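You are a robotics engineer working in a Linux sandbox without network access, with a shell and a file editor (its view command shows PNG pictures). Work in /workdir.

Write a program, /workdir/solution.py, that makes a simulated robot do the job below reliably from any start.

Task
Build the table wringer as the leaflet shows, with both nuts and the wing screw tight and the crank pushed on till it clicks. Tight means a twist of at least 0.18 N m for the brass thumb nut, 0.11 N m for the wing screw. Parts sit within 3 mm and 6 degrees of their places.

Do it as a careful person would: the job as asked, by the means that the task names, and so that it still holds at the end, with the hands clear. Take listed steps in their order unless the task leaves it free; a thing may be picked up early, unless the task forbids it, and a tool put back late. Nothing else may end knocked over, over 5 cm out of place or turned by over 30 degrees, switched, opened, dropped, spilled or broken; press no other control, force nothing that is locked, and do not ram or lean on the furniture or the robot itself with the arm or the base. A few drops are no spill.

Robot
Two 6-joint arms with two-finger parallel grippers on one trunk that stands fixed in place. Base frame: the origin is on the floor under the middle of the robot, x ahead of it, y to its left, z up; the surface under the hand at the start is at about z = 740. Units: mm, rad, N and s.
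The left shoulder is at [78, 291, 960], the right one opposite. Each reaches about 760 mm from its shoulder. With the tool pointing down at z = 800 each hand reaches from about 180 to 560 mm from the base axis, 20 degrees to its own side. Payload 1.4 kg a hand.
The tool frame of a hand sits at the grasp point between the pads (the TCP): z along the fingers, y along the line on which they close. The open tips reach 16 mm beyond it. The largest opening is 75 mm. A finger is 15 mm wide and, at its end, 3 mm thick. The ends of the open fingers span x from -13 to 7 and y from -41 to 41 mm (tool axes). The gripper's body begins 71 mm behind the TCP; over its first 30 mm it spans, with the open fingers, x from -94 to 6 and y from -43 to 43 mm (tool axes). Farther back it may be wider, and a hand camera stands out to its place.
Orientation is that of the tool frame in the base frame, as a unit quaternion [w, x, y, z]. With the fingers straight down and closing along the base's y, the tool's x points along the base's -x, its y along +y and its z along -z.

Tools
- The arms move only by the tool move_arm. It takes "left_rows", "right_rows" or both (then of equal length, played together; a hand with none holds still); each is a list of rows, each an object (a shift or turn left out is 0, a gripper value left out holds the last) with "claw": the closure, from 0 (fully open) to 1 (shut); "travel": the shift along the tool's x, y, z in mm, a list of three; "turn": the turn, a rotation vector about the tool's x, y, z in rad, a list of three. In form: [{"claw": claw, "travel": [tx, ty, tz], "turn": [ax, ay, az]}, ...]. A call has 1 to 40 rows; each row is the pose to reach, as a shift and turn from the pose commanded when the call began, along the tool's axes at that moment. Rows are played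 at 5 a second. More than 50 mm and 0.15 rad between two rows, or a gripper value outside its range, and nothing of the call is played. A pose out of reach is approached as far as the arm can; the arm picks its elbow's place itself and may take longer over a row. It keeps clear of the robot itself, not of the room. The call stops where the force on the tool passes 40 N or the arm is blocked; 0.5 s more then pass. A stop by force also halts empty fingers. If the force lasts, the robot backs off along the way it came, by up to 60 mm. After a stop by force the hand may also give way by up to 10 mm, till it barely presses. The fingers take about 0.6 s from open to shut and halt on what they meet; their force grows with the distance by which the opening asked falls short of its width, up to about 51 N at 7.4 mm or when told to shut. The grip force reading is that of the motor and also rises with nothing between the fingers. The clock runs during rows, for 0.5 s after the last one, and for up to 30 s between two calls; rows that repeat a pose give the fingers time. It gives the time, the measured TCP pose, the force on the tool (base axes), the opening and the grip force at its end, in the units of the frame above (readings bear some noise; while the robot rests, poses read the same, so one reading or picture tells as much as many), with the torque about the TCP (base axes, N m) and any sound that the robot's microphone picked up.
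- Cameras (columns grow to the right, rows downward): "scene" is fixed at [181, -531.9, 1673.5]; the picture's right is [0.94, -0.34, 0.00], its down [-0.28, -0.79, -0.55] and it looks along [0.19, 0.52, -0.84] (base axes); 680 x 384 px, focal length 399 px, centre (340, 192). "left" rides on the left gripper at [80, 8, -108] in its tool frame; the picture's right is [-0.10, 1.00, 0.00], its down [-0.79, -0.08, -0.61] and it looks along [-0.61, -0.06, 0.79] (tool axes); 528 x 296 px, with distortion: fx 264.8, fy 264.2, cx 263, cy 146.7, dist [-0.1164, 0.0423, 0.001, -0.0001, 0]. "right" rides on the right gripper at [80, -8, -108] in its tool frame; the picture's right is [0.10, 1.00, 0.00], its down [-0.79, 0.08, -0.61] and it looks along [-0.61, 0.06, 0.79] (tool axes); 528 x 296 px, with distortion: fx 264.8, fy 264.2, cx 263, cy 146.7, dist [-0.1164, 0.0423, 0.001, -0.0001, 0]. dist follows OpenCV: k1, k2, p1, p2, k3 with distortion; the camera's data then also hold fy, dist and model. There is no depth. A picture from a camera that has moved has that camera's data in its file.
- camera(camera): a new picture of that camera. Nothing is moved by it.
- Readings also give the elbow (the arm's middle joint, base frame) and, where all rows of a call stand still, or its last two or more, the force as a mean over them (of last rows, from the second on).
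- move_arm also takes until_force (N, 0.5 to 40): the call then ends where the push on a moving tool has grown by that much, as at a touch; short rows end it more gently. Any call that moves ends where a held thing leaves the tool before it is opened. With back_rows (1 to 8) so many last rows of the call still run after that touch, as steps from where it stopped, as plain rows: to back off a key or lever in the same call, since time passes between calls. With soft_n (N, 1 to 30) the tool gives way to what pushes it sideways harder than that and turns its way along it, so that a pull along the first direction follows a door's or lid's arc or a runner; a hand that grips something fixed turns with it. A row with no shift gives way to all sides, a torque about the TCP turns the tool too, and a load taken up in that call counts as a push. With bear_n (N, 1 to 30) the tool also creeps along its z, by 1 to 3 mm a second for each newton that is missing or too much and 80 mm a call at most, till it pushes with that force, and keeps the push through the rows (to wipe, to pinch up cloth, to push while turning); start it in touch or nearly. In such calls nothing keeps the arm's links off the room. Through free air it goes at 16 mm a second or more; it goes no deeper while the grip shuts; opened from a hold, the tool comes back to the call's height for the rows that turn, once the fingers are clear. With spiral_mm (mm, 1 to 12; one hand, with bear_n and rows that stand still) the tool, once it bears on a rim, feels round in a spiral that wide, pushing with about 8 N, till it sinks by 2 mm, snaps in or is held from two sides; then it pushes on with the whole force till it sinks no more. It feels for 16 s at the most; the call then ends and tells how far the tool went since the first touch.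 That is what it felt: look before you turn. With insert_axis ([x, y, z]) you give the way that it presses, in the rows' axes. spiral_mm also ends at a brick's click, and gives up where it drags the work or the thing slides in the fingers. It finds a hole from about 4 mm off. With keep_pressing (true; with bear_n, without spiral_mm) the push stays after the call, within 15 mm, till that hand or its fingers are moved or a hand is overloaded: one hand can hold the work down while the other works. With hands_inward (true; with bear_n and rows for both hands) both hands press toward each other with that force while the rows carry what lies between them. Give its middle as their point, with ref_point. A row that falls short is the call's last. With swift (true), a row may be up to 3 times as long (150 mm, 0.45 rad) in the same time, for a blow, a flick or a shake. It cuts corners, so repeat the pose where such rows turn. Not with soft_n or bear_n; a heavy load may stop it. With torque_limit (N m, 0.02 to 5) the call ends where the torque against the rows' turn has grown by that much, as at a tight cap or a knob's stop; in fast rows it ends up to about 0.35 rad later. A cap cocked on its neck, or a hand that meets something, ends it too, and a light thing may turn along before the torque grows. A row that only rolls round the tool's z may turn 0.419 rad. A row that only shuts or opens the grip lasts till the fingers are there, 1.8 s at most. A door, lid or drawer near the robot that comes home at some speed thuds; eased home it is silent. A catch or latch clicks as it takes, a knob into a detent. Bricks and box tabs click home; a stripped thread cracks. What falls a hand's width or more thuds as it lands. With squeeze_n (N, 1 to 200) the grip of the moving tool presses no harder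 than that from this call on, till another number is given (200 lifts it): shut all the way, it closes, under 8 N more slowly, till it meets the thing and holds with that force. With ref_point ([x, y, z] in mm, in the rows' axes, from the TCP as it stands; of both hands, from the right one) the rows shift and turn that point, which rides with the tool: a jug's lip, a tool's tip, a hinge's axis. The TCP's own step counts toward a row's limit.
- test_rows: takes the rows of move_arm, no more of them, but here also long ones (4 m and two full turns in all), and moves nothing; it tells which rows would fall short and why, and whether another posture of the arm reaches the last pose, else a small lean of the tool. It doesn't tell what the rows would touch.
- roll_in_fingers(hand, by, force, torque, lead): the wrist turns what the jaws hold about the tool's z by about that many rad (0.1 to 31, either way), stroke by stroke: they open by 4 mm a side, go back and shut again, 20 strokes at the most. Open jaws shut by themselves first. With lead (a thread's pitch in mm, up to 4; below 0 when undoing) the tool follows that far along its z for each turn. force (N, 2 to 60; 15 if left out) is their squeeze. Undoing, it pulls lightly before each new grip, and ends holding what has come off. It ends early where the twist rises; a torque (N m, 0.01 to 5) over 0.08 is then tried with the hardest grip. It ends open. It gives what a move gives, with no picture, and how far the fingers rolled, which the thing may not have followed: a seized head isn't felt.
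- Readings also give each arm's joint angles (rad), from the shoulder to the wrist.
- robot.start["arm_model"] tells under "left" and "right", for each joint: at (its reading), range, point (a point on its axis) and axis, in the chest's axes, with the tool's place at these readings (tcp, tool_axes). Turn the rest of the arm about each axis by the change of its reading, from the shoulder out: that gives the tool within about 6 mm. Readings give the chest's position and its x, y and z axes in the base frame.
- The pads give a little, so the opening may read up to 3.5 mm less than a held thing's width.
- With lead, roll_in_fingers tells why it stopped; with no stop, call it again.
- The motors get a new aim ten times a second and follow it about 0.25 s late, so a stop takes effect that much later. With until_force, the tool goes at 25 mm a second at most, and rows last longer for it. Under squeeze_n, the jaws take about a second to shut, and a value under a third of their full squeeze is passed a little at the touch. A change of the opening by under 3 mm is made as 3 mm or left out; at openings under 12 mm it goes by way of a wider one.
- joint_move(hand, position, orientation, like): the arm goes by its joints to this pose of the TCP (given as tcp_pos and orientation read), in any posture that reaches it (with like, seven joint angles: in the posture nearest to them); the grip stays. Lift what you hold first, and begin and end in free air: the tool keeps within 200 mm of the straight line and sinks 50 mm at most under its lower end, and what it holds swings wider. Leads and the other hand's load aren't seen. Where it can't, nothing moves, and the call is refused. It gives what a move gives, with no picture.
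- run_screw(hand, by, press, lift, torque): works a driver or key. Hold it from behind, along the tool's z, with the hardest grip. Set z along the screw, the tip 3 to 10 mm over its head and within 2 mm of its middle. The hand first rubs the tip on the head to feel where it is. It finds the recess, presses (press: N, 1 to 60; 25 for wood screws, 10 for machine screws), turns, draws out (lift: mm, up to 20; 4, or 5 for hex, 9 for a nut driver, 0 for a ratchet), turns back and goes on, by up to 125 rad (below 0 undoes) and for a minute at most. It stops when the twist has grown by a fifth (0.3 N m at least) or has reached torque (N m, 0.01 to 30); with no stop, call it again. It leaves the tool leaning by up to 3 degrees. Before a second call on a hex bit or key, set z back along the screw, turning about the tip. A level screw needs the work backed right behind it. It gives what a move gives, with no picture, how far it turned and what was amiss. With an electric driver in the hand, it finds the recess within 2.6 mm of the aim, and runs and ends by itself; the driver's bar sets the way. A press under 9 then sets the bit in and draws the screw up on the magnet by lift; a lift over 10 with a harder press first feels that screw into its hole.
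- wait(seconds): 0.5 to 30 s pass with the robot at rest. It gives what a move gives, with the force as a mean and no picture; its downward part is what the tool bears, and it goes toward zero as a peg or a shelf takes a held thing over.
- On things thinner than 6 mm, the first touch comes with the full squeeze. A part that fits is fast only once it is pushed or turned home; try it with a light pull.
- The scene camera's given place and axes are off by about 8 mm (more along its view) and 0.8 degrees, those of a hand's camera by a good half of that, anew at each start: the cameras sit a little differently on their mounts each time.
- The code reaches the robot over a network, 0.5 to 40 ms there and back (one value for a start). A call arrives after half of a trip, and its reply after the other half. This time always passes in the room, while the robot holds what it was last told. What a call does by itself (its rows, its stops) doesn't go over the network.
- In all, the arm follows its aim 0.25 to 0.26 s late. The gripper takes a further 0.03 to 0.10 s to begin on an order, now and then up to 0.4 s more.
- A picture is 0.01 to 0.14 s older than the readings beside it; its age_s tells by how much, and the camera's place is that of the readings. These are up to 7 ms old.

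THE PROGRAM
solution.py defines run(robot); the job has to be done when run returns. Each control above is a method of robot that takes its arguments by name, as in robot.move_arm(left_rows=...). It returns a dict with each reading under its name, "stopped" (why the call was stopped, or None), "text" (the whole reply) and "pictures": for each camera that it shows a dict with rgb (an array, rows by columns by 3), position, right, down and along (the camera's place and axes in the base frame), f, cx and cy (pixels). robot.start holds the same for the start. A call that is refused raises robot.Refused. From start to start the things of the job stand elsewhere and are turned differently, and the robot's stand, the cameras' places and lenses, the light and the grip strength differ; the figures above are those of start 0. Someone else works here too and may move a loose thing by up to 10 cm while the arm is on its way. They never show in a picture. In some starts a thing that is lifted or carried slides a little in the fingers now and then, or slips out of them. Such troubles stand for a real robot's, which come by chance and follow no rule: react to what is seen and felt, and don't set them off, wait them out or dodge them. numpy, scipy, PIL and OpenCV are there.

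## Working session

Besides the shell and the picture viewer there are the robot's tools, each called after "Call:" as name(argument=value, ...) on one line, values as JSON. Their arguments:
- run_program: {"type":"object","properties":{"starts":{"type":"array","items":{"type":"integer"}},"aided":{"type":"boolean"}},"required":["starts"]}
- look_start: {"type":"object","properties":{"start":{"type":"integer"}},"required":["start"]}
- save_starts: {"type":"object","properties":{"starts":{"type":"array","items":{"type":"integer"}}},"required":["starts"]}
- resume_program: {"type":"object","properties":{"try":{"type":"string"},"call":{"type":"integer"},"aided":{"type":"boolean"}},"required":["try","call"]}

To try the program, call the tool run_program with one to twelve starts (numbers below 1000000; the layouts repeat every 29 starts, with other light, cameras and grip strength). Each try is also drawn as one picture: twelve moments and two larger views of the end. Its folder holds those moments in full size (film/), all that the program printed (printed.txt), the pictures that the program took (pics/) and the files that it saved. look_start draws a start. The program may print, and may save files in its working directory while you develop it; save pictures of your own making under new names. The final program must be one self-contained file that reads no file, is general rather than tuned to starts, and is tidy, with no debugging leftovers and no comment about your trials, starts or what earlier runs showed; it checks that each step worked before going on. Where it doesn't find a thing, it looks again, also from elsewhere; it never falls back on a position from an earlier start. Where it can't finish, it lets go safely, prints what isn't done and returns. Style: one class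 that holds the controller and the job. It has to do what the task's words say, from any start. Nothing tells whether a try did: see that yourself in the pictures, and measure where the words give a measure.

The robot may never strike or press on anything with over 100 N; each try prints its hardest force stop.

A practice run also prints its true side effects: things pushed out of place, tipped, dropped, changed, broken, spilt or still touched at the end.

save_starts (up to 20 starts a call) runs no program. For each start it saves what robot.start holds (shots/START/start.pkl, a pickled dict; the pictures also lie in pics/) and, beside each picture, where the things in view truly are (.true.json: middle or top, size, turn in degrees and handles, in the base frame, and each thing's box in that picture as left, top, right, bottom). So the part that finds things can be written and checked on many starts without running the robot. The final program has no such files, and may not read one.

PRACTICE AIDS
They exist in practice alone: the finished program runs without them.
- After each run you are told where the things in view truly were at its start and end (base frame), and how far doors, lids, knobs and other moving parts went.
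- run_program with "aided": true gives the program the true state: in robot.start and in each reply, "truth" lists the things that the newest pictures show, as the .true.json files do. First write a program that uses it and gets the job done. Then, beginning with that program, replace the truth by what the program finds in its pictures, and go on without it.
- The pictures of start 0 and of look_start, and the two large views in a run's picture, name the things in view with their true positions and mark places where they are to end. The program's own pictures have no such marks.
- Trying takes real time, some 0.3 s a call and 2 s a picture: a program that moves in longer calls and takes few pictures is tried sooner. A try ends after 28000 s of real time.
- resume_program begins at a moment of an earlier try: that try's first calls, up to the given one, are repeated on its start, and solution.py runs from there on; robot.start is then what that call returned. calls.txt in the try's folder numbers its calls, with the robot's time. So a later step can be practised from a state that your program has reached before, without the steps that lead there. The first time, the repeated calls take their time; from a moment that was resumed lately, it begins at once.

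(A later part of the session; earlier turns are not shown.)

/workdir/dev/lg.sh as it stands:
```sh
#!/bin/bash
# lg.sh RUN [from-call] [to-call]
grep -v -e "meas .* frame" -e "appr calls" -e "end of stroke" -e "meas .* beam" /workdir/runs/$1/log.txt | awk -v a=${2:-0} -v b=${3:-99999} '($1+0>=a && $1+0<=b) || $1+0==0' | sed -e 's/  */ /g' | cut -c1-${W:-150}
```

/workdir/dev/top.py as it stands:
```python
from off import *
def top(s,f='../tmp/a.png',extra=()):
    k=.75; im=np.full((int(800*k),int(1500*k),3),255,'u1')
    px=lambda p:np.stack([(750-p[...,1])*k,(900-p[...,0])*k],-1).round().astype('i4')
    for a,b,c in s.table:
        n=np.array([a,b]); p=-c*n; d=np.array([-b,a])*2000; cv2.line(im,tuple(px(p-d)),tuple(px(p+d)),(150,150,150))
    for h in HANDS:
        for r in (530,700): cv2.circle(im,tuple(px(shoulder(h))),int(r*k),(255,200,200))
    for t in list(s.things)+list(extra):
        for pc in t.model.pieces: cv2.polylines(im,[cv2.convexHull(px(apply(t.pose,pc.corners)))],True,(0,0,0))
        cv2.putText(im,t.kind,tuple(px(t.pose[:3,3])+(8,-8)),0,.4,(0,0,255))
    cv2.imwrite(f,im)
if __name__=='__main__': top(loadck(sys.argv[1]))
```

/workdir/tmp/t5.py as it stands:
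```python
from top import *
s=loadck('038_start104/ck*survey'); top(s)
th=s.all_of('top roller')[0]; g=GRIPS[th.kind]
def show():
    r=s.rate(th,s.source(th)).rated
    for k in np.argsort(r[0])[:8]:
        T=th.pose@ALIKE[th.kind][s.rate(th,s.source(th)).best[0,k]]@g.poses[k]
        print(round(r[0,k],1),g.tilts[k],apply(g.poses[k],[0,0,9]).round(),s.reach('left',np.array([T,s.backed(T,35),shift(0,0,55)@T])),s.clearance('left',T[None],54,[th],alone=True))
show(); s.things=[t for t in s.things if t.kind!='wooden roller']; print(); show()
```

View /workdir/tmp/a.png

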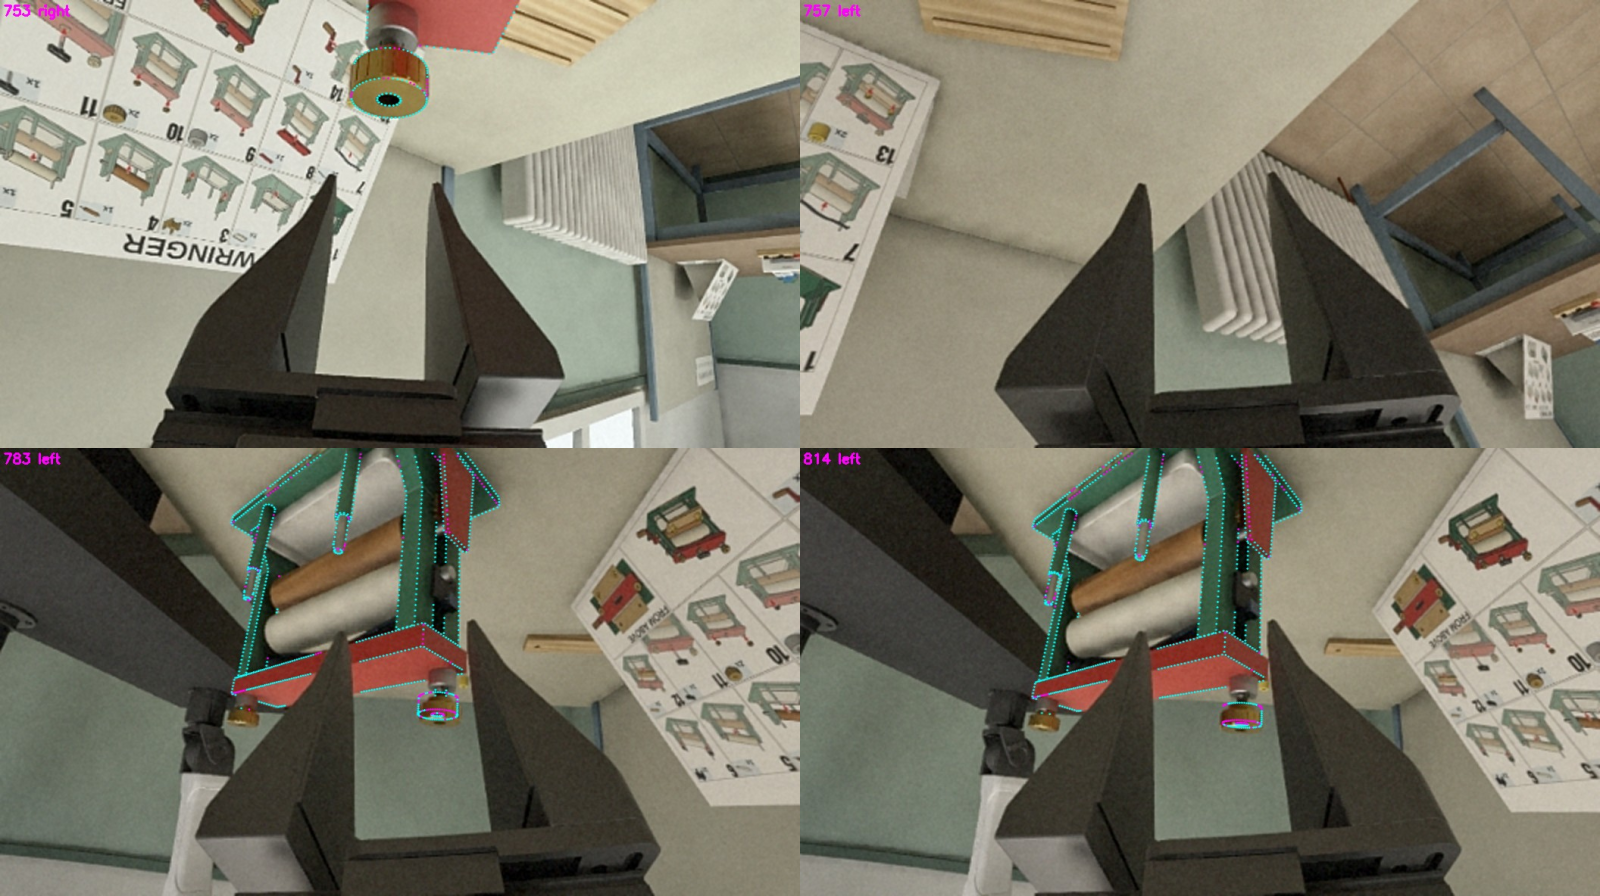

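```bash
cd /workdir/dev && export OMP_NUM_THREADS=1 && sed -i '1i import sys; sys.path.insert(0,"/workdir/dev")' ../tmp/t5.py && python3 ../tmp/t5.py
```

```text
4.5 45 [-42.   0.   2.] [0.09 0.14 0.04] [1.75]
14.5 45 [-22.   0.   2.] [0.07 0.12 0.03] [1.75]
14.7 38 [-42.   0.   2.] [0.07 0.11 0.02] [1.96]
14.8 45 [-2.  0.  2.] [0.05 0.1  0.01] [1.75]
inf -10 [-40.   0.   0.] [-0.82 -0.84 -0.86] [8.88]
inf -10 [-39.   0.   3.] [-0.82 -0.84 -0.87] [11.47]
inf -20 [-42.   0.  -5.] [-0.92 -0.94 -0.96] [5.11]
inf -20 [-40.   0.   0.] [-0.93 -0.95 -0.97] [8.51]

4.5 45 [-42.   0.   2.] [0.09 0.14 0.04] [1.75]
14.5 45 [-22.   0.   2.] [0.07 0.12 0.03] [1.75]
14.7 38 [-42.   0.   2.] [0.07 0.11 0.02] [1.96]
14.8 45 [-2.  0.  2.] [0.05 0.1  0.01] [1.75]
inf -10 [-40.   0.   0.] [-0.82 -0.84 -0.86] [8.88]
inf -10 [-39.   0.   3.] [-0.82 -0.84 -0.87] [11.47]
inf -20 [-42.   0.  -5.] [-0.92 -0.94 -0.96] [5.11]
inf -20 [-40.   0.   0.] [-0.93 -0.95 -0.97] [8.51]
```

```bash
cd /workdir && W=200 dev/lg.sh 038_start96 291 412 | cut -c1-190
```

```text
291 597s GAUGE 291 pan [-0.2 0.9 1.2] 0.97/351 [ 0.5 -0.3 0.2]
291 597s CK pan cpu 459
291 597s INSTALL bearing [100. 0. 56.]
291 597s PLAN bearing left cost 2.5 tilt 0 lean 0 at [ 0. 0. 15.] [289.7 457.7 740. ] -> [370. 480. 740.] cpu 0.2
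291 597s PLAN bearing left cost 5.2 tilt 45 lean 0 at [ 0. 0. 15.] [370. 480. 740.] -> [388.5 285.2 846. ] cpu 0.2
294 603s meas 294 bearing share 0.97 n 111 sur 0 [-0.4 0.4 -0. ] [0. 0. 0.1]
297 608s shut 24.6 [0.4, 0.3, 4.3]
299 610s load 299 bearing share 0.87 n 93 w 24.6 [-0.2 -0.1 0.7] [ 0.3 -1.1 -0.1]
301 613s load 301 bearing share 0.86 n 93 w 24.6 [ 0.1 -0. 0.6] [ 0.2 -1.6 -0.1]
306 619s meas 306 bearing share 0.94 n 119 sur 0 [1.5 0.5 0.1] [-0. 0. -0.1]
306 619s PLAN bearing left cost 4.7 tilt 45 lean 0 at [ 0. 0. 15.] [368.7 480.3 740. ] -> [388.5 285.2 846. ] cpu 0.2
309 623s meas 309 bearing share 0.89 n 131 sur 1 [-0.6 -1.6 -0.1] [-0. 0. -0.1]
313 628s shut 24.6 [2.9, -0.3, 0.4]
315 630s load 315 bearing share 0.93 n 73 w 24.6 [-1.1 -0.1 0.2] [-0.1 -1.2 0.1]
317 634s load 317 bearing share 0.90 n 73 w 24.6 [-1.1 -0. -0. ] [ 0. -0.4 0. ]
323 641s load 323 bearing share 0.92 n 73 w 24.6 [-1. 0. -0.1] [ 0. -0.4 0. ]
328 645s creep to 111.0 False 0.3,1.4,125.1 0.2,-0.8,123.2 -0.3,-0.2,120.2 0.3,-0.5,118.3 0.3,-3.1,117.4 0.5,-4.6,117.0 F [0.9, 1.4, 5.7]
331 664s > move_arm | stopped in row 2 (left hand): the force on the tool changed by as much as was asked; the commanded pose now lies on the row's line, as far along as the tool got
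331 664s FEEL False [ 0.5 -4.6 117. ] [ 3.6 -5.8 116. ] [-4.6, -0.5, 1.6]
335 668s load 335 bearing share 0.84 n 72 w 24.6 [-1.1 -0. -0. ] [-0. -0.3 -0. ]
339 672s creep to 111.0 False -2.9,2.5,124.4 -1.0,1.1,121.8 0.4,-0.2,119.4 1.1,-1.0,118.7 1.5,-3.1,118.8 F [3.0, 1.4, 5.6]
342 692s > move_arm | stopped in row 3 (left hand): the force on the tool changed by as much as was asked; the commanded pose now lies on the row's line, as far along as the tool got
342 692s FEEL False [ 1.5 -3.1 118.8] [ 2.8 -9. 116. ] [-8.7, -0.4, 6.8]
346 695s load 346 bearing share 0.81 n 73 w 24.6 [-1. -0. -0.1] [-0. -0.4 0. ]
353 702s creep to 111.0 False 2.1,0.7,127.1 3.3,-1.9,121.0 3.1,-2.5,121.3 3.3,-3.1,121.2 3.4,-2.8,121.2 3.5,-2.8,121.2 F [3.6, 1.4, 6.1]
355 720s > move_arm | the left tool went since the first touch: [-1.0, 0.0, -0.9] stopped in row 1 (left hand): it sank and bears again, or is held from two sides; the commanded pose is now 
355 720s FEEL False [ 3.5 -2.8 121.2] [ 2.6 -9.1 116.1] [-7.7, 3.8, 9.2]
358 722s load 358 bearing share 0.93 n 74 w 24.6 [-1. -0. -0.] [ 0.1 -0.9 0.1]
366 730s creep to 111.0 False 5.1,-1.7,127.5 -2.7,0.6,118.9 -2.9,0.1,115.8 -2.4,0.1,113.5 -2.6,-1.2,113.6 -3.0,-2.9,113.9 F [-6.5, 2.0, 8.3]
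368 742s > move_arm | the left tool went since the first touch: [-3.7, 1.7, -3.3] stopped in row 1 (left hand): it sank and bears again, or is held from two sides; the commanded pose is now 
368 742s FEEL False [ -3. -2.9 113.9] [ -4.3 -1.5 113. ] [-4.1, -1.2, 3.9]
371 746s SETBACK the bearing does not go in
371 746s RECOVER
373 751s load 373 bearing share 0.89 n 74 w 24.6 [-1.1 -0.1 0.1] [-0. -1.1 0.1]
378 756s meas 378 bearing share 0.91 n 143 sur 1 [ 2.4 -0.1 -0.7] [ 0.1 -0.1 0.1]
378 756s INSTALL bearing [100. 0. 56.]
378 756s PLAN bearing left cost 5.8 tilt 30 lean 0 at [ 0. 0. 15.] [368.2 482.2 740. ] -> [388.6 284.7 866. ] cpu 0.2
381 759s meas 381 bearing share 0.84 n 131 sur 1 [ 0.9 -0. -0.7] [ 0.1 -0.1 0.3]
386 765s shut 24.6 [-3.2, -0.8, 2.5]
388 768s load 388 bearing share 0.94 n 83 w 24.6 [-0.6 -0.1 0.1] [ 0.2 -0.8 -0.2]
390 772s load 390 bearing share 0.92 n 88 w 24.6 [ 0.5 -0. 0.9] [ 0.1 -2.1 -0. ]
396 778s load 396 bearing share 0.85 n 86 w 24.6 [ 0.6 -0. 0.7] [ 0. -2.1 -0. ]
403 785s creep to 111.0 True 0.6,-1.7,129.3 -0.6,-0.1,121.2 0.4,-0.7,119.7 -0.6,0.7,116.4 -0.2,0.0,114.5 -0.0,-0.2,112.0 F [-0.7, -0.2, 2.5]
407 790s creep to 70.0 True 0.4,0.5,74.5 0.6,0.3,71.5 0.5,0.2,69.7 F [0.1, -0.3, 2.0]
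410 792s GAUGE 410 bearing [-0.5 1.3 1.1] 0.96/18 [ -0.4 -0.2 179.4]
410 792s CK bearing cpu 463
410 792s INSTALL bearing [-100. 0. 56.]
410 792s PLAN bearing left cost 3.2 tilt 38 lean 0 at [ 0. 0. 15.] [642.5 429.3 740. ] -> [370. 480. 740.] cpu 0.3
410 792s PLAN bearing left cost 4.8 tilt 0 lean 0 at [ 0. 0. 15.] [370. 480. 740.] -> [281.3 115.6 836. ] cpu 0.3
Traceback (most recent call last):
 File "solution.py", line 2841, in run
 try: script(s)
 ~~~~~~^^^
 File "solution.py", line 2845, in script
 def script(s): s.job()
 ~~~~~^^
 File "solution.py", line 2832, in job
 for sp in L[n-getattr(s,'redo',0):upto]: s.persist(s.install,sp)
 ~~~~~~~~~^^^^^^^^^^^^^^
 File "solution.py", line 2683, in persist
 return action(*arguments)
 File "solution.py", line 2825, in install
 try: super().install(sp)
 ~~~~~~~~~~~~~~~^^^^
 File "solution.py", line 2655, in install
 self.tighten(thing, spot)
 ~~~~~~~~~~~~^^^^^^^^^^^^^
 File "solution.py", line 2602, in tighten
 raise Setback(f"the {thing.kind} does not get tight")
<run_path>.Setback: the nut does not get tight
```

```bash
cd /workdir && awk '/INSTALL nut/{c++} c>=1' runs/038_start111/log.txt | grep -v -e "meas " -e "appr calls" -e "load " -e "end of stroke tq 0.[01]" -e "end of stroke tq -0.0" -e " CK " -e shut | sed -e 's/  */ /g' | cut -c1-165 | grep -v "GAUGE [0-9]* nut" | tail -64
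```

```text
668 1056s creep to 8.0 True -0.3,1.9,8.6 F [5.2, 0.1, 4.4]
672 1064s > move_arm | left hand out of reach, approached as far as the arm can: row 21 (row 21: joint 4 at its end (1 is at the shoulder); short by 4.0 mm and 0.105
680 1075s > move_arm | left hand out of reach, approached as far as the arm can: row 2 (row 2: joint 4 at its end (1 is at the shoulder); short by 2.0 mm and 0.122 r
803 1363s > move_arm | stopped in row 25 (left hand): the torque grew by the amount asked; the commanded pose is now the measured one
807 1367s end of stroke tq 0.45 F [-11.3, 1.1, -1.7] 26.7
809 1370s INSTALL nut [-100. 16.5 201. ]
809 1370s PLAN nut right cost 2.2 tilt 30 lean 0 at [ 1. 0. 11.3] [ 616.4 -286.9 740. ] -> [341.3 15. 941. ] cpu 0.1
832 1403s creep to 10.5 True 0.1,-0.3,27.7 0.3,-0.4,21.7 0.3,0.2,19.5 -0.8,0.2,15.8 -0.9,0.3,14.3 -1.5,0.0,11.5 F [2.3, 1.6, 2.5]
834 1405s creep to 8.0 True -1.5,0.0,11.5 -1.7,0.4,9.3 -1.7,0.3,8.9 F [-2.6, -2.8, 4.8]
838 1411s > move_arm | right hand out of reach, approached as far as the arm can: row 15 (row 15: joint 4 at its end (1 is at the shoulder); short by 2.0 mm and 0.10
920 1594s > move_arm | stopped in row 8 (right hand): the torque grew by the amount asked; the commanded pose is now the measured one
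923 1596s end of stroke tq 0.48 F [7.9, 7.7, 5.0] 26.1
924 1598s > move_arm | right hand out of reach, approached as far as the arm can: row 1 (row 1: the arm can't take that pose from this posture; short by 0.0 mm and 0
925 1600s > move_arm | right hand out of reach, approached as far as the arm can: row 5 (row 5: joint 4 at its end (1 is at the shoulder); short by 8.0 mm and 0.0 ra
925 1600s INSTALL screw [ 0. 0. 162.]
925 1600s PLAN screw right cost 4.9 tilt -70 lean 0 at [ 0. 2.8 52.5] [ 400.7 -268.1 747.8] -> [ 365.8 -465.1 747.8] cpu 1.6
925 1600s PLAN screw right cost 6.8 tilt -50 lean 0 at [ 0. 2.3 53.4] [ 365.8 -465.1 747.8] -> [413.2 86.4 902. ] cpu 1.6
942 1626s PLAN screw right cost 6.4 tilt -50 lean 0 at [ 0. 2.3 53.4] [ 374. -467.3 747.8] -> [413.2 86.4 902. ] cpu 0.4
964 1654s creep to 25.1 True -0.1,1.3,41.9 -0.6,-0.4,37.1 0.1,-0.4,34.7 -0.2,0.1,30.5 0.1,-0.2,28.8 0.1,0.2,25.0 F [4.6, 1.4, 1.9]
969 1659s creep to 11.0 False 0.3,-0.2,18.8 -0.2,-0.5,15.4 0.6,-0.6,13.6 1.0,1.7,12.7 0.8,1.3,12.5 F [4.0, 0.2, 3.8]
972 1662s GAUGE 972 screw [ 0.9 -1. 12.9] 0.93/100 [ -0.8 -0.3 150.1]
976 1673s GAUGE 976 screw [-0.4 -1.2 9.2] 0.86/123 [ 1.3 0.1 149.7]
995 1711s GAUGE 995 screw [ 0.6 -1.8 8.8] 0.79/125 [ 0.5 -0.7 -124.7]
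1016 1754s GAUGE 1016 screw [ 0.6 -0.3 7.6] 0.71/131 [ 0.3 0.2 -123.1]
1037 1798s GAUGE 1037 screw [-0.6 -1.6 5. ] 0.71/125 [ -0.2 0.1 -123. ]
1058 1841s GAUGE 1058 screw [ 1.2 -0.7 5.3] 0.74/133 [ 0.7 -0.4 -123. ]
1079 1884s GAUGE 1079 screw [ 1.3 -0.7 4.6] 0.78/133 [ 0.9 -0.5 -122.6]
1100 1928s GAUGE 1100 screw [ 1.4 -0.7 2.8] 0.78/132 [ 0.9 -0.4 -122. ]
1107 1942s > move_arm | stopped in row 12 (left hand): the torque grew by the amount asked; the commanded pose is now the measured one
1110 1945s end of stroke tq 0.29 F [-2.3, 1.0, 0.4] 49.6
1112 1947s INSTALL board [ 0. 57.6 86. ]
1112 1947s PLAN board right cost 3.1 tilt 10 lean 0 at [-40.1 0. 11. ] [ 476.2 -234. 740. ] -> [ 403.1 -311.7 777.5] cpu 0.8
1112 1947s PLAN board right cost 5.1 tilt 30 lean -25 at [ 3.5 -2.6 0.5] [ 403.1 -311.7 777.5] -> [366. 120. 826.] cpu 0.8
1129 1978s PLAN board right cost 4.6 tilt 30 lean -25 at [ 3.5 -2.6 0.5] [ 403.2 -310.4 777.5] -> [366. 120. 826.] cpu 0.6
1151 2006s creep to 5.0 True 1.1,-1.2,21.9 0.6,-0.0,13.5 -0.3,0.1,11.1 0.4,-0.1,8.8 0.9,0.3,7.1 0.8,0.4,4.0 F [-1.4, -1.9, 2.1]
1154 2009s creep to -1.0 True 0.8,0.4,4.0 0.7,0.5,2.0 0.8,0.1,0.0 0.8,-0.1,-0.8 F [0.1, -0.1, 3.9]
1157 2012s GAUGE 1157 board [-0.6 1.4 1.2] 0.94/129 [ 0.2 -0. -0.2]
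1157 2012s INSTALL board [ 0. -57.6 86. ]
1157 2012s PLAN board right cost 3.1 tilt 10 lean 0 at [-40.1 0. 11. ] [ 550. -201.6 740. ] -> [ 403.1 -335.8 777.5] cpu 0.7
1157 2012s PLAN board right cost 5.6 tilt 30 lean 25 at [-11.5 2.6 0.5] [ 403.1 -335.8 777.5] -> [459.4 52.4 826. ] cpu 0.7
1173 2037s PLAN board right cost 5.1 tilt 30 lean 25 at [-11.5 2.6 0.5] [ 401.1 -335.2 777.5] -> [459.4 52.4 826. ] cpu 0.5
1194 2062s creep to 24.0 True -1.0,0.7,39.0 0.5,0.3,34.5 -0.7,0.1,31.5 0.1,0.4,28.6 0.8,0.5,27.3 1.0,0.5,24.0 F [0.1, -0.4, 2.0]
1197 2066s creep to -1.0 True 0.2,-0.2,4.6 0.3,-0.1,2.8 0.4,0.5,-0.6 F [6.1, 1.6, 1.9]
1200 2069s GAUGE 1200 board [-0.8 -1.9 -1.7] 0.96/164 [-0.3 0. 0.1]
1200 2069s INSTALL guide [ 60. -57.6 98. ]
1200 2069s PLAN guide left cost 4.6 tilt 10 lean 0 at [ 0.3 0. 13. ] [ 246.9 -133.5 740. ] -> [494.7 101.1 838. ] cpu 0.4
1224 2108s creep to 12.0 True 0.2,-0.0,27.3 0.3,0.3,19.1 0.2,-1.2,17.9 -0.6,-0.6,15.9 -0.4,-0.3,13.3 -0.3,-0.0,11.6 F [-1.1, 0.6, 2.6]
1227 2110s creep to -1.0 True -0.2,-0.5,2.8 0.1,0.1,1.2 -0.1,0.4,-0.6 F [9.2, -3.9, 6.7]
1230 2113s GAUGE 1230 guide None 0.00/0 0.00/0 0.00/0 [ 0. -0. -90.]
1234 2128s GAUGE 1234 guide [ 0.1 -2.3 1.6] 0.97/53 [ 3.2 -1.3 -90. ]
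1234 2128s INSTALL guide [-60. -57.6 98. ]
1234 2128s PLAN guide right cost 4.1 tilt 45 lean 0 at [ 1.4 0. 13.6] [ 662.9 -258.6 740. ] -> [424.6 3.8 838. ] cpu 0.3
1257 2159s creep to 12.0 True -0.1,0.7,33.4 0.7,-0.4,20.9 0.2,0.0,17.9 0.0,0.2,15.2 0.4,-0.1,13.5 0.1,0.4,11.8 F [-0.8, -0.3, 2.1]
1260 2162s creep to -1.0 True 0.4,0.3,3.2 0.8,0.1,1.3 0.4,0.7,-0.4 F [0.9, 0.4, 5.2]
1263 2165s GAUGE 1263 guide [ 0.9 1.5 -1.2] 0.90/79 [ 1.3 0.3 60. ]
1263 2165s INSTALL crank [118.5 0. 78. ]
1263 2165s PLAN crank right cost 2.6 tilt 10 lean 0 at [15.4 21. 0. ] [ 290. -236.8 751.9] -> [ 265.2 -193.4 751.9] cpu 0.9
1263 2165s PLAN crank left cost 4.6 tilt 30 lean 0 at [15.4 25. 0. ] [ 265.2 -193.4 751.9] -> [482.4 182.3 818. ] cpu 0.9
1278 2190s PLAN crank left cost 4.2 tilt 30 lean 0 at [15.4 25. 0. ] [ 264.7 -195.4 751.9] -> [482.4 182.3 818. ] cpu 0.3
1299 2228s creep to 13.5 True 26.8,0.4,-2.4 23.4,0.0,0.9 18.0,-0.1,0.1 13.0,-0.0,-0.0 F [3.9, 0.5, -7.4]
1303 2233s creep to -1.0 False 4.0,-0.1,-0.3 1.6,0.2,-0.2 1.4,0.1,0.2 0.9,-0.2,0.2 F [5.3, 4.7, -6.2]
1333 2270s > move_arm | heard: snap
1335 2274s GAUGE 1335 crank [-0.3 1.2 -0.1] 0.92/176 [ 0.1 -0.1 0.6]
1335 2274s DONE
```

```bash
cd /workdir && python3 - <<'EOF'
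import json,glob
seen={}
for f in sorted(glob.glob('shots/*/pics/*.true.json'))+glob.glob('start0/pics/*.true.json'):
    d=json.load(open(f))
    for t in (d if isinstance(d,list) else d.get('things',[])):
        if t['name'] not in seen: seen[t['name']]=t
for t in seen.values(): print({k:v for k,v in t.items() if k!='box'})
EOF
grep -e "end of stroke" runs/038_start111/log.txt | tail -34 | awk '{printf "%s ",$7}'; echo; grep -e "end of stroke" -e "GAUGE.*screw" -e "torque grew" runs/027_start58/log.txt | tail -12 | cut -c1-120
```

```text
{'name': 'wringer frame', 'centre': [526.0, 91.0, 849.0], 'size': [242.0, 140.0, 218.0], 'yaw': 67.0, 'tilt': 0, 'foot_top_z': [740.0, 958.0]}
{'name': 'drip pan', 'centre': [339.0, 459.0, 750.0], 'size': [178.0, 100.0, 20.0], 'yaw': -113.0, 'tilt': 0, 'foot_top_z': [740.0, 760.0]}
{'name': 'bronze bearing', 'centre': [317.0, 242.0, 751.0], 'size': [25.0, 28.0, 22.0], 'yaw': -118.0, 'tilt': 0, 'foot_top_z': [740.0, 762.0]}
{'name': 'pressure block', 'centre': [446.0, -363.0, 753.0], 'size': [25.0, 28.0, 26.0], 'yaw': 83.0, 'tilt': 0, 'foot_top_z': [740.0, 766.0]}
{'name': 'wooden roller', 'centre': [493.0, 433.0, 770.0], 'size': [44.0, 44.0, 253.0], 'yaw': -11.0, 'tilt': 90, 'foot_top_z': [747.0, 793.0]}
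{'name': 'top roller', 'centre': [575.0, 427.0, 770.0], 'size': [44.0, 44.0, 232.0], 'yaw': 169.0, 'tilt': 90, 'foot_top_z': [747.0, 793.0]}
{'name': 'leaf spring', 'centre': [354.0, 53.0, 750.0], 'size': [236.0, 12.0, 21.0], 'yaw': -90.0, 'tilt': 0, 'foot_top_z': [740.0, 761.0]}
{'name': 'top beam', 'centre': [294.0, 88.0, 750.0], 'size': [228.0, 54.0, 20.0], 'yaw': -93.0, 'tilt': 0, 'foot_top_z': [740.0, 760.0]}
{'name': 'steel collar', 'centre': [292.0, -355.0, 746.0], 'size': [20.0, 19.0, 12.0], 'yaw': 101.0, 'tilt': 0, 'foot_top_z': [740.0, 752.0]}
{'name': 'feed board', 'centre': [471.0, -166.0, 746.0], 'size': [160.0, 50.0, 12.0], 'yaw': -87.0, 'tilt': 0, 'foot_top_z': [740.0, 752.0]}
{'name': 'cloth guide', 'centre': [267.0, -210.0, 751.0], 'size': [21.0, 20.0, 22.0], 'yaw': 142.0, 'tilt': 0, 'foot_top_z': [740.0, 762.0]}
{'name': 'brass thumb nut', 'centre': [465.0, 43.0, 748.0], 'size': [28.0, 27.0, 17.0], 'yaw': -73.0, 'tilt': 0, 'foot_top_z': [740.0, 757.0]}
0.1 0.1 0.48 0.08 0.08 0.08 0.05 0.1 0.02 0.08 0.08 0.07 0.08 0.1 0.08 0.05 0.12 0.08 0.08 0.06 0.09 0.08 0.08 0.09 0.1 0.07 0.06 0.1 0.05 0.07 0.14 0.07 0.1 0.29 
820 1480s     end of stroke tq 0.08 F [5.5, -4.9, 3.5] 49.6
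826 1494s     end of stroke tq 0.09 F [4.5, -4.1, 2.0] 50.1
832 1508s     end of stroke tq 0.09 F [4.5, -3.2, 1.3] 50.3
838 1522s     end of stroke tq 0.09 F [6.3, -5.1, 2.7] 49.8
844 1536s     end of stroke tq 0.07 F [5.4, -5.2, 0.2] 49.3
846 1537s   GAUGE 846 screw [-0.7  0.4  5.2] 0.82/139 [ -0.2  -1.3 120.7]
849 1547s     end of stroke tq 0.04 F [5.0, -3.9, 1.7] 14.8
855 1562s     end of stroke tq 0.06 F [5.9, -4.5, 0.0] 14.8
861 1577s     end of stroke tq 0.07 F [4.9, -5.5, 1.5] 14.8
867 1592s     end of stroke tq 0.11 F [4.9, -4.2, 1.3] 14.8
872 1603s   > move_arm | stops so far: 8, the hardest at 48 N stopped in row 5 (left hand): the torque grew by the amoun
876 1607s     end of stroke tq 0.6 F [-7.1, 4.4, 0.5] 15.1
```

```bash
cd /workdir; wc -l src/*.py; cat src/i_motion.py
```

```text
    30 src/a_head.py
    94 src/b_geometry.py
   125 src/c_arm.py
   125 src/d_shapes.py
   117 src/e_parts.py
   328 src/f_picture.py
   167 src/fz_grips.py
   127 src/g_filter.py
   165 src/h_find.py
   228 src/i_motion.py
   212 src/j_plan.py
   226 src/k_survey.py
   132 src/l_hands.py
   259 src/m_walk.py
   387 src/n_job.py
     4 src/z_run.py
  2726 total
    # -- moving: an order is a pose as the motors read it, all other poses are true ones --------

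    def call(self, control, **arguments):
        try:
            self.reply = getattr(self.robot, control)(**arguments)
        except self.robot.Refused as refusal:
            raise Setback(f"a move was refused: {refusal}") from None
        self.clicked |= any(sound in str(self.reply.get("heard")) for sound in ("click", "snap"))
        return self.reply

    def reading(self, hand):
        T = shift(self.reply[hand + "_tcp_pos"])
        T[:3, :3] = Rotation.from_quat(np.roll(self.reply[hand + "_orientation"], -1)).as_matrix()
        return T

    def width(self, hand):
        return self.reply[hand + "_width"]

    def truly(self, hand, order):
        return true_tool(hand, inverse(hand, order)[0], self.errors[hand])

    def tool(self, hand):
        return self.truly(hand, self.reading(hand))

    def aim(self, hand, T, rounds=3):
        """The order that brings the tool to a pose."""
        order = T
        for _ in range(rounds):
            q = inverse(hand, order)[0]
            order = T @ inv(true_tool(hand, q, self.errors[hand])) @ forward(hand, q)
        return order

    def reach(self, hand, T):
        return inverse(hand, self.aim(hand, T, 1))[1]

    def play(self, hand, orders, opening=None, hold=2, **options):
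        """Plays orders as rows; tells whether they ran to their end."""
        orders = list(orders) + [orders[-1]] * hold
        while orders:
            steps = untwist(inv(self.order[hand]) @ np.array(orders[:40])).round(6)
            count = int(np.argmax(np.r_[norm(steps[:, 3:]) > 2.3, True]))
            rows = [{"travel": v[:3].tolist(), "turn": v[3:].tolist()} for v in steps[:count]]
            if opening is not None:
                self.opening[hand] = opening
                rows[0]["claw"] = float(1 - opening / OPEN)
            if self.call("move_arm", **{hand + "_rows": rows}, **options)["stopped"]:
                self.order[hand] = self.reading(hand)
                if self.load[hand] and "left the tool" in self.reply["stopped"]:
                    self.lose(hand)
                return False
            self.order[hand], orders = orders[count - 1], orders[count:]
            short = max(map(float, re.findall(r"short by ([\d.]+) mm", self.reply["text"])), default=0)
            miss = (self.reading(hand) - self.order[hand])[:3, 3]
            self.order[hand] = shift(miss * min(short / (norm(miss) + 1e-6), 1)) @ self.order[hand]
        return True

    def lose(self, hand):
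        """Notes that a thing has fallen from the fingers."""
        thing = self.load[hand]
        thing.pose, thing.hand, thing.lost = self.tool(hand) @ thing.held, None, True
        self.load[hand] = None
        raise Setback(f"the {thing.kind} slipped from the fingers")

    def line(self, start, orders, step):
        """Rows from one order through others, at most `step` apart."""
        rows = [start]
        for order, mm in zip(orders, np.broadcast_to(step, len(orders))):
            v = untwist(inv(rows[-1]) @ order)
            count = max(norm(v[:3]) / mm, norm(v[3:]) / min(0.11, mm / 120), 1)
            rows += list(between(rows[-1], order, int(np.ceil(count))))
        return rows[1:]

    def move(self, hand, poses, step=25.0, **options):
        """Goes straight through one or more poses."""
        orders = self.aim(hand, np.reshape(poses, (-1, 4, 4)))
        return self.play(hand, self.line(self.order[hand], orders, step), **options)

    def settle(self, hand):
        """In free air the reading tells where the order truly leads."""
        self.order[hand] = between(self.order[hand], self.reading(hand), 2)[0]

    def relax(self, hand):
        """Takes the strain out of an arm that holds something fixed."""
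        self.play(hand, self.line(self.order[hand], [shift(0, 0, -1) @ self.reading(hand)], 6))

    def set_fingers(self, hand, opening, **options):
        self.play(hand, [self.order[hand]], float(np.clip(opening, 0, OPEN)), hold=1, **options)

    def look(self, hand):
        pic = picture(self.robot.camera(camera=hand)["pictures"][hand])
        pic.hand, pic.q = hand, inverse(hand, pic.given @ inv(self.given[hand]))[0]
        pic.hidden = hand_mask(pic, self.mount[hand], self.width(hand))
        return pic

    # -- clearance and paths --------------------------------------------------------------------

    def balls(self, hand, tools, opening):
        """The centres (for each tool pose) and the radii of the balls round a hand and its arm."""
        own, frames = hand_balls(hand, round(opening)), links(hand, inverse(hand, tools)[0])
        arm = np.stack([apply(frames[link], centre) for link, centre, _ in ARM_BALLS], -2)
        return (np.concatenate([apply(tools, own[:, :3]), arm], -2),
                np.r_[own[:, 3], [radius for *_, radius in ARM_BALLS]])

    def gaps(self, points, but=()):
        """How far points (in groups) are from the things on the table."""
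        gap = np.full(points.shape[:-1], FAR)
        low, high = points.min(-2), points.max(-2)
        for thing in self.things:
            if thing.hand or thing.lost or any(thing is other for other in but):
                continue
            corners = apply(thing.pose, thing.model.corners)
            a, b = corners.min(0) - FAR, corners.max(0) + FAR
            rows = np.flatnonzero(((high > a) & (low < b)).all(-1))
            i, j = np.nonzero(((points[rows] > a) & (points[rows] < b)).all(-1))
            near = rows[i], j
            gap[near] = np.minimum(gap[near], distance(thing.model, apply(inv(thing.pose), points[near])))
        return gap

    def clearance(self, hand, tools, opening, but=(), load=None, alone=False):
        """The least gap round the hand, and what it holds, at each of a stack of poses."""
        centres, radii = self.balls(hand, tools, opening)
        if load:
            centres = np.concatenate([centres, apply(tools @ load.held, skin(load.kind))], 1)
            radii = np.r_[radii, np.zeros(len(skin(load.kind)))]
        x, y, z = np.moveaxis(centres, -1, 0)
        body = np.min([np.maximum(np.maximum(x - 173, z - 872), abs(y) - 500), np.hypot(x - 30, y) - 70,
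                       np.maximum(np.hypot(x - 60, abs(y) - 300) - 75, z - 1040)], 0)
        camera = apply(inv(links(hand, inverse(hand, tools)[0])[0]) @ tools, (87, 0, -117))
        floor = (z - radii).min(1) - TABLE
        gap = np.min([(self.gaps(centres, but) - radii).min(1), 3 * (body - radii).min(1),
                      2 * (norm(camera[:, :2]) - 65), floor + 5 * np.clip(floor - 1, 0, 1)], 0)
        if alone:
            return gap
        others, sizes = self.balls(OTHER[hand], self.tool(OTHER[hand]), OPEN)
        others = others[sizes > 20][None, :, None] - centres[:, None, radii > 20]
        return np.minimum(gap, (norm(others) - 115).min((1, 2)))

    def route(self, hand, goal, wanted):
        """Rows on a clear way to a pose, or None. Two trees of paths grow till they meet."""
        load = self.load[hand]
        opening = self.width(hand) if load else self.opening[hand]
        ends = np.array([self.truly(hand, self.order[hand]), goal])
        room = self.clearance(hand, ends, opening, load=load)
        start, end = inverse(hand, np.array([self.order[hand], self.aim(hand, goal)]))[0]

        def extend(a, b):
            q = np.linspace(a, b, int(joint_span(a, b) / 18) + 2)[1:]
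            tools = true_tool(hand, q, self.errors[hand])
            gap = self.clearance(hand, tools, opening, load=load)
            away = norm(tools[:, None, :3, 3] - ends[:, :3, 3])
            clear = gap >= np.minimum((np.minimum(room, 12) - 2 + 0.15 * away).min(1), wanted)
            return Record(q=q[:np.argmin(np.r_[clear, False])], gap=gap, whole=clear.all())

        trees, path = ([[start]], [[end]]), [start, end] if extend(start, end).whole else None
        for turn, target in enumerate(self.postures(hand, start, end) if path is None else ()):
            for tree in trees[::1 - 2 * (turn % 2)]:
                chain = tree[np.argmin(joint_span(np.array([c[-1] for c in tree]), target))]
                grown = extend(chain[-1], target)
                if not len(grown.q):
                    break
                target = grown.q[-1 if grown.whole else len(grown.q) * 2 // 3]
                tree.append(chain + [target])
            else:
                if grown.whole:
                    path = trees[0][-1] + trees[1][-1][-2::-1]
                    break
        if path is None:
            return None
        for _ in range(24 * (len(path) > 2)):
            i, j = sorted(self.random.choice(len(path) - 1, 2, replace=False))
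            a, b = (path[k] + (path[k + 1] - path[k]) * self.random.random() for k in (i, j))
            if extend(a, b).whole:
                path = path[:i + 1] + [a, b] + path[j + 1:]
        q = np.concatenate([[start]] + [np.linspace(a, b, int(joint_span(a, b) / 12) + 2)[1:]
                                        for a, b in zip(path, path[1:])])
        return self.pace(hand, q, self.clearance(hand, true_tool(hand, q, self.errors[hand]),
                                                 opening, load=load))

    def postures(self, hand, start, end, count=300):
        """Random joint angles above the way between two postures, the first ones near to it."""
        share = np.clip(self.random.uniform(-0.4, 1.4, (count, 1)), 0, 1)
        spread = np.minimum(0.4 + np.arange(count) / 80, 1.6)[:, None]
        noise = self.random.normal(size=(count, 6)) * spread * (40, 40, 0, 0.2, 0.2, 0.35)
        noise[:, 2] = self.random.uniform(20, 260, count)
        q = inverse(hand, shift(noise[:, :3]) @ forward(hand, start + share * (end - start))
                    @ twist(noise * (0, 0, 0, 1, 1, 1)))[0]
        q[:, 3] = np.minimum(q[:, 3], 1.45)
        return q[inverse(hand, forward(hand, q))[1] > 0.05]

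    @staticmethod
    def pace(hand, q, gap):
        """Spreads rows over a path of joint angles, the closer the less room there is."""
        tools = forward(hand, q)
        v = untwist(inv(tools[:-1]) @ tools[1:])
        step = np.clip(1.3 * np.minimum(gap[1:], gap[:-1]), 12, 44)
        rows = np.r_[0, np.cumsum(np.maximum(norm(v[:, :3]) / step, norm(v[:, 3:]) / 0.1) + 1e-6)]
        at = np.linspace(0, rows[-1], int(rows[-1]) + 2)[1:]
        return forward(hand, np.stack([np.interp(at, rows, joint) for joint in q.T], 1))

    def travel(self, hand, goal, opening=None):
        """Goes to a pose in free air; the other hand makes room first."""
        if norm(self.reading(OTHER[hand])[:3, 3] - PARKED[OTHER[hand]][:3, 3]) > 60:
            self.go(OTHER[hand], PARKED[OTHER[hand]])
        self.go(hand, goal, opening)

    def go(self, hand, goal, opening=None):
        """The fingers narrow as the hand sets out, and widen only where they have room for it."""
        narrow = None if opening is None else min(opening, self.opening[hand])
        self.opening[hand] = self.opening[hand] if narrow is None else narrow
        stop = goal
        if narrow != opening:
            stops = self.backed(goal, np.array([[0], [15], [30], [45]]))
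            room = np.min([self.clearance(hand, stops, w) for w in np.linspace(narrow, opening, 7)], 0)
            best = np.argmax(np.where(self.reach(hand, stops) > 0.01, np.minimum(room, 10), -FAR))
            stop = stops[best] if best else goal
        for wanted in (20, 12, 6):
            rows = self.route(hand, stop, wanted)
            if rows is not None:
                break
        else:
            raise Setback(f"the {hand} hand finds no clear way")
        if not self.play(hand, self.line(self.order[hand], rows, 48), narrow, 2 * (narrow == opening)):
            raise Setback(f"the {hand} hand was stopped: {self.reply['stopped']}")
        if narrow != opening:
            self.set_fingers(hand, opening)
        if stop is not goal:
            self.move(hand, goal, 12)
```

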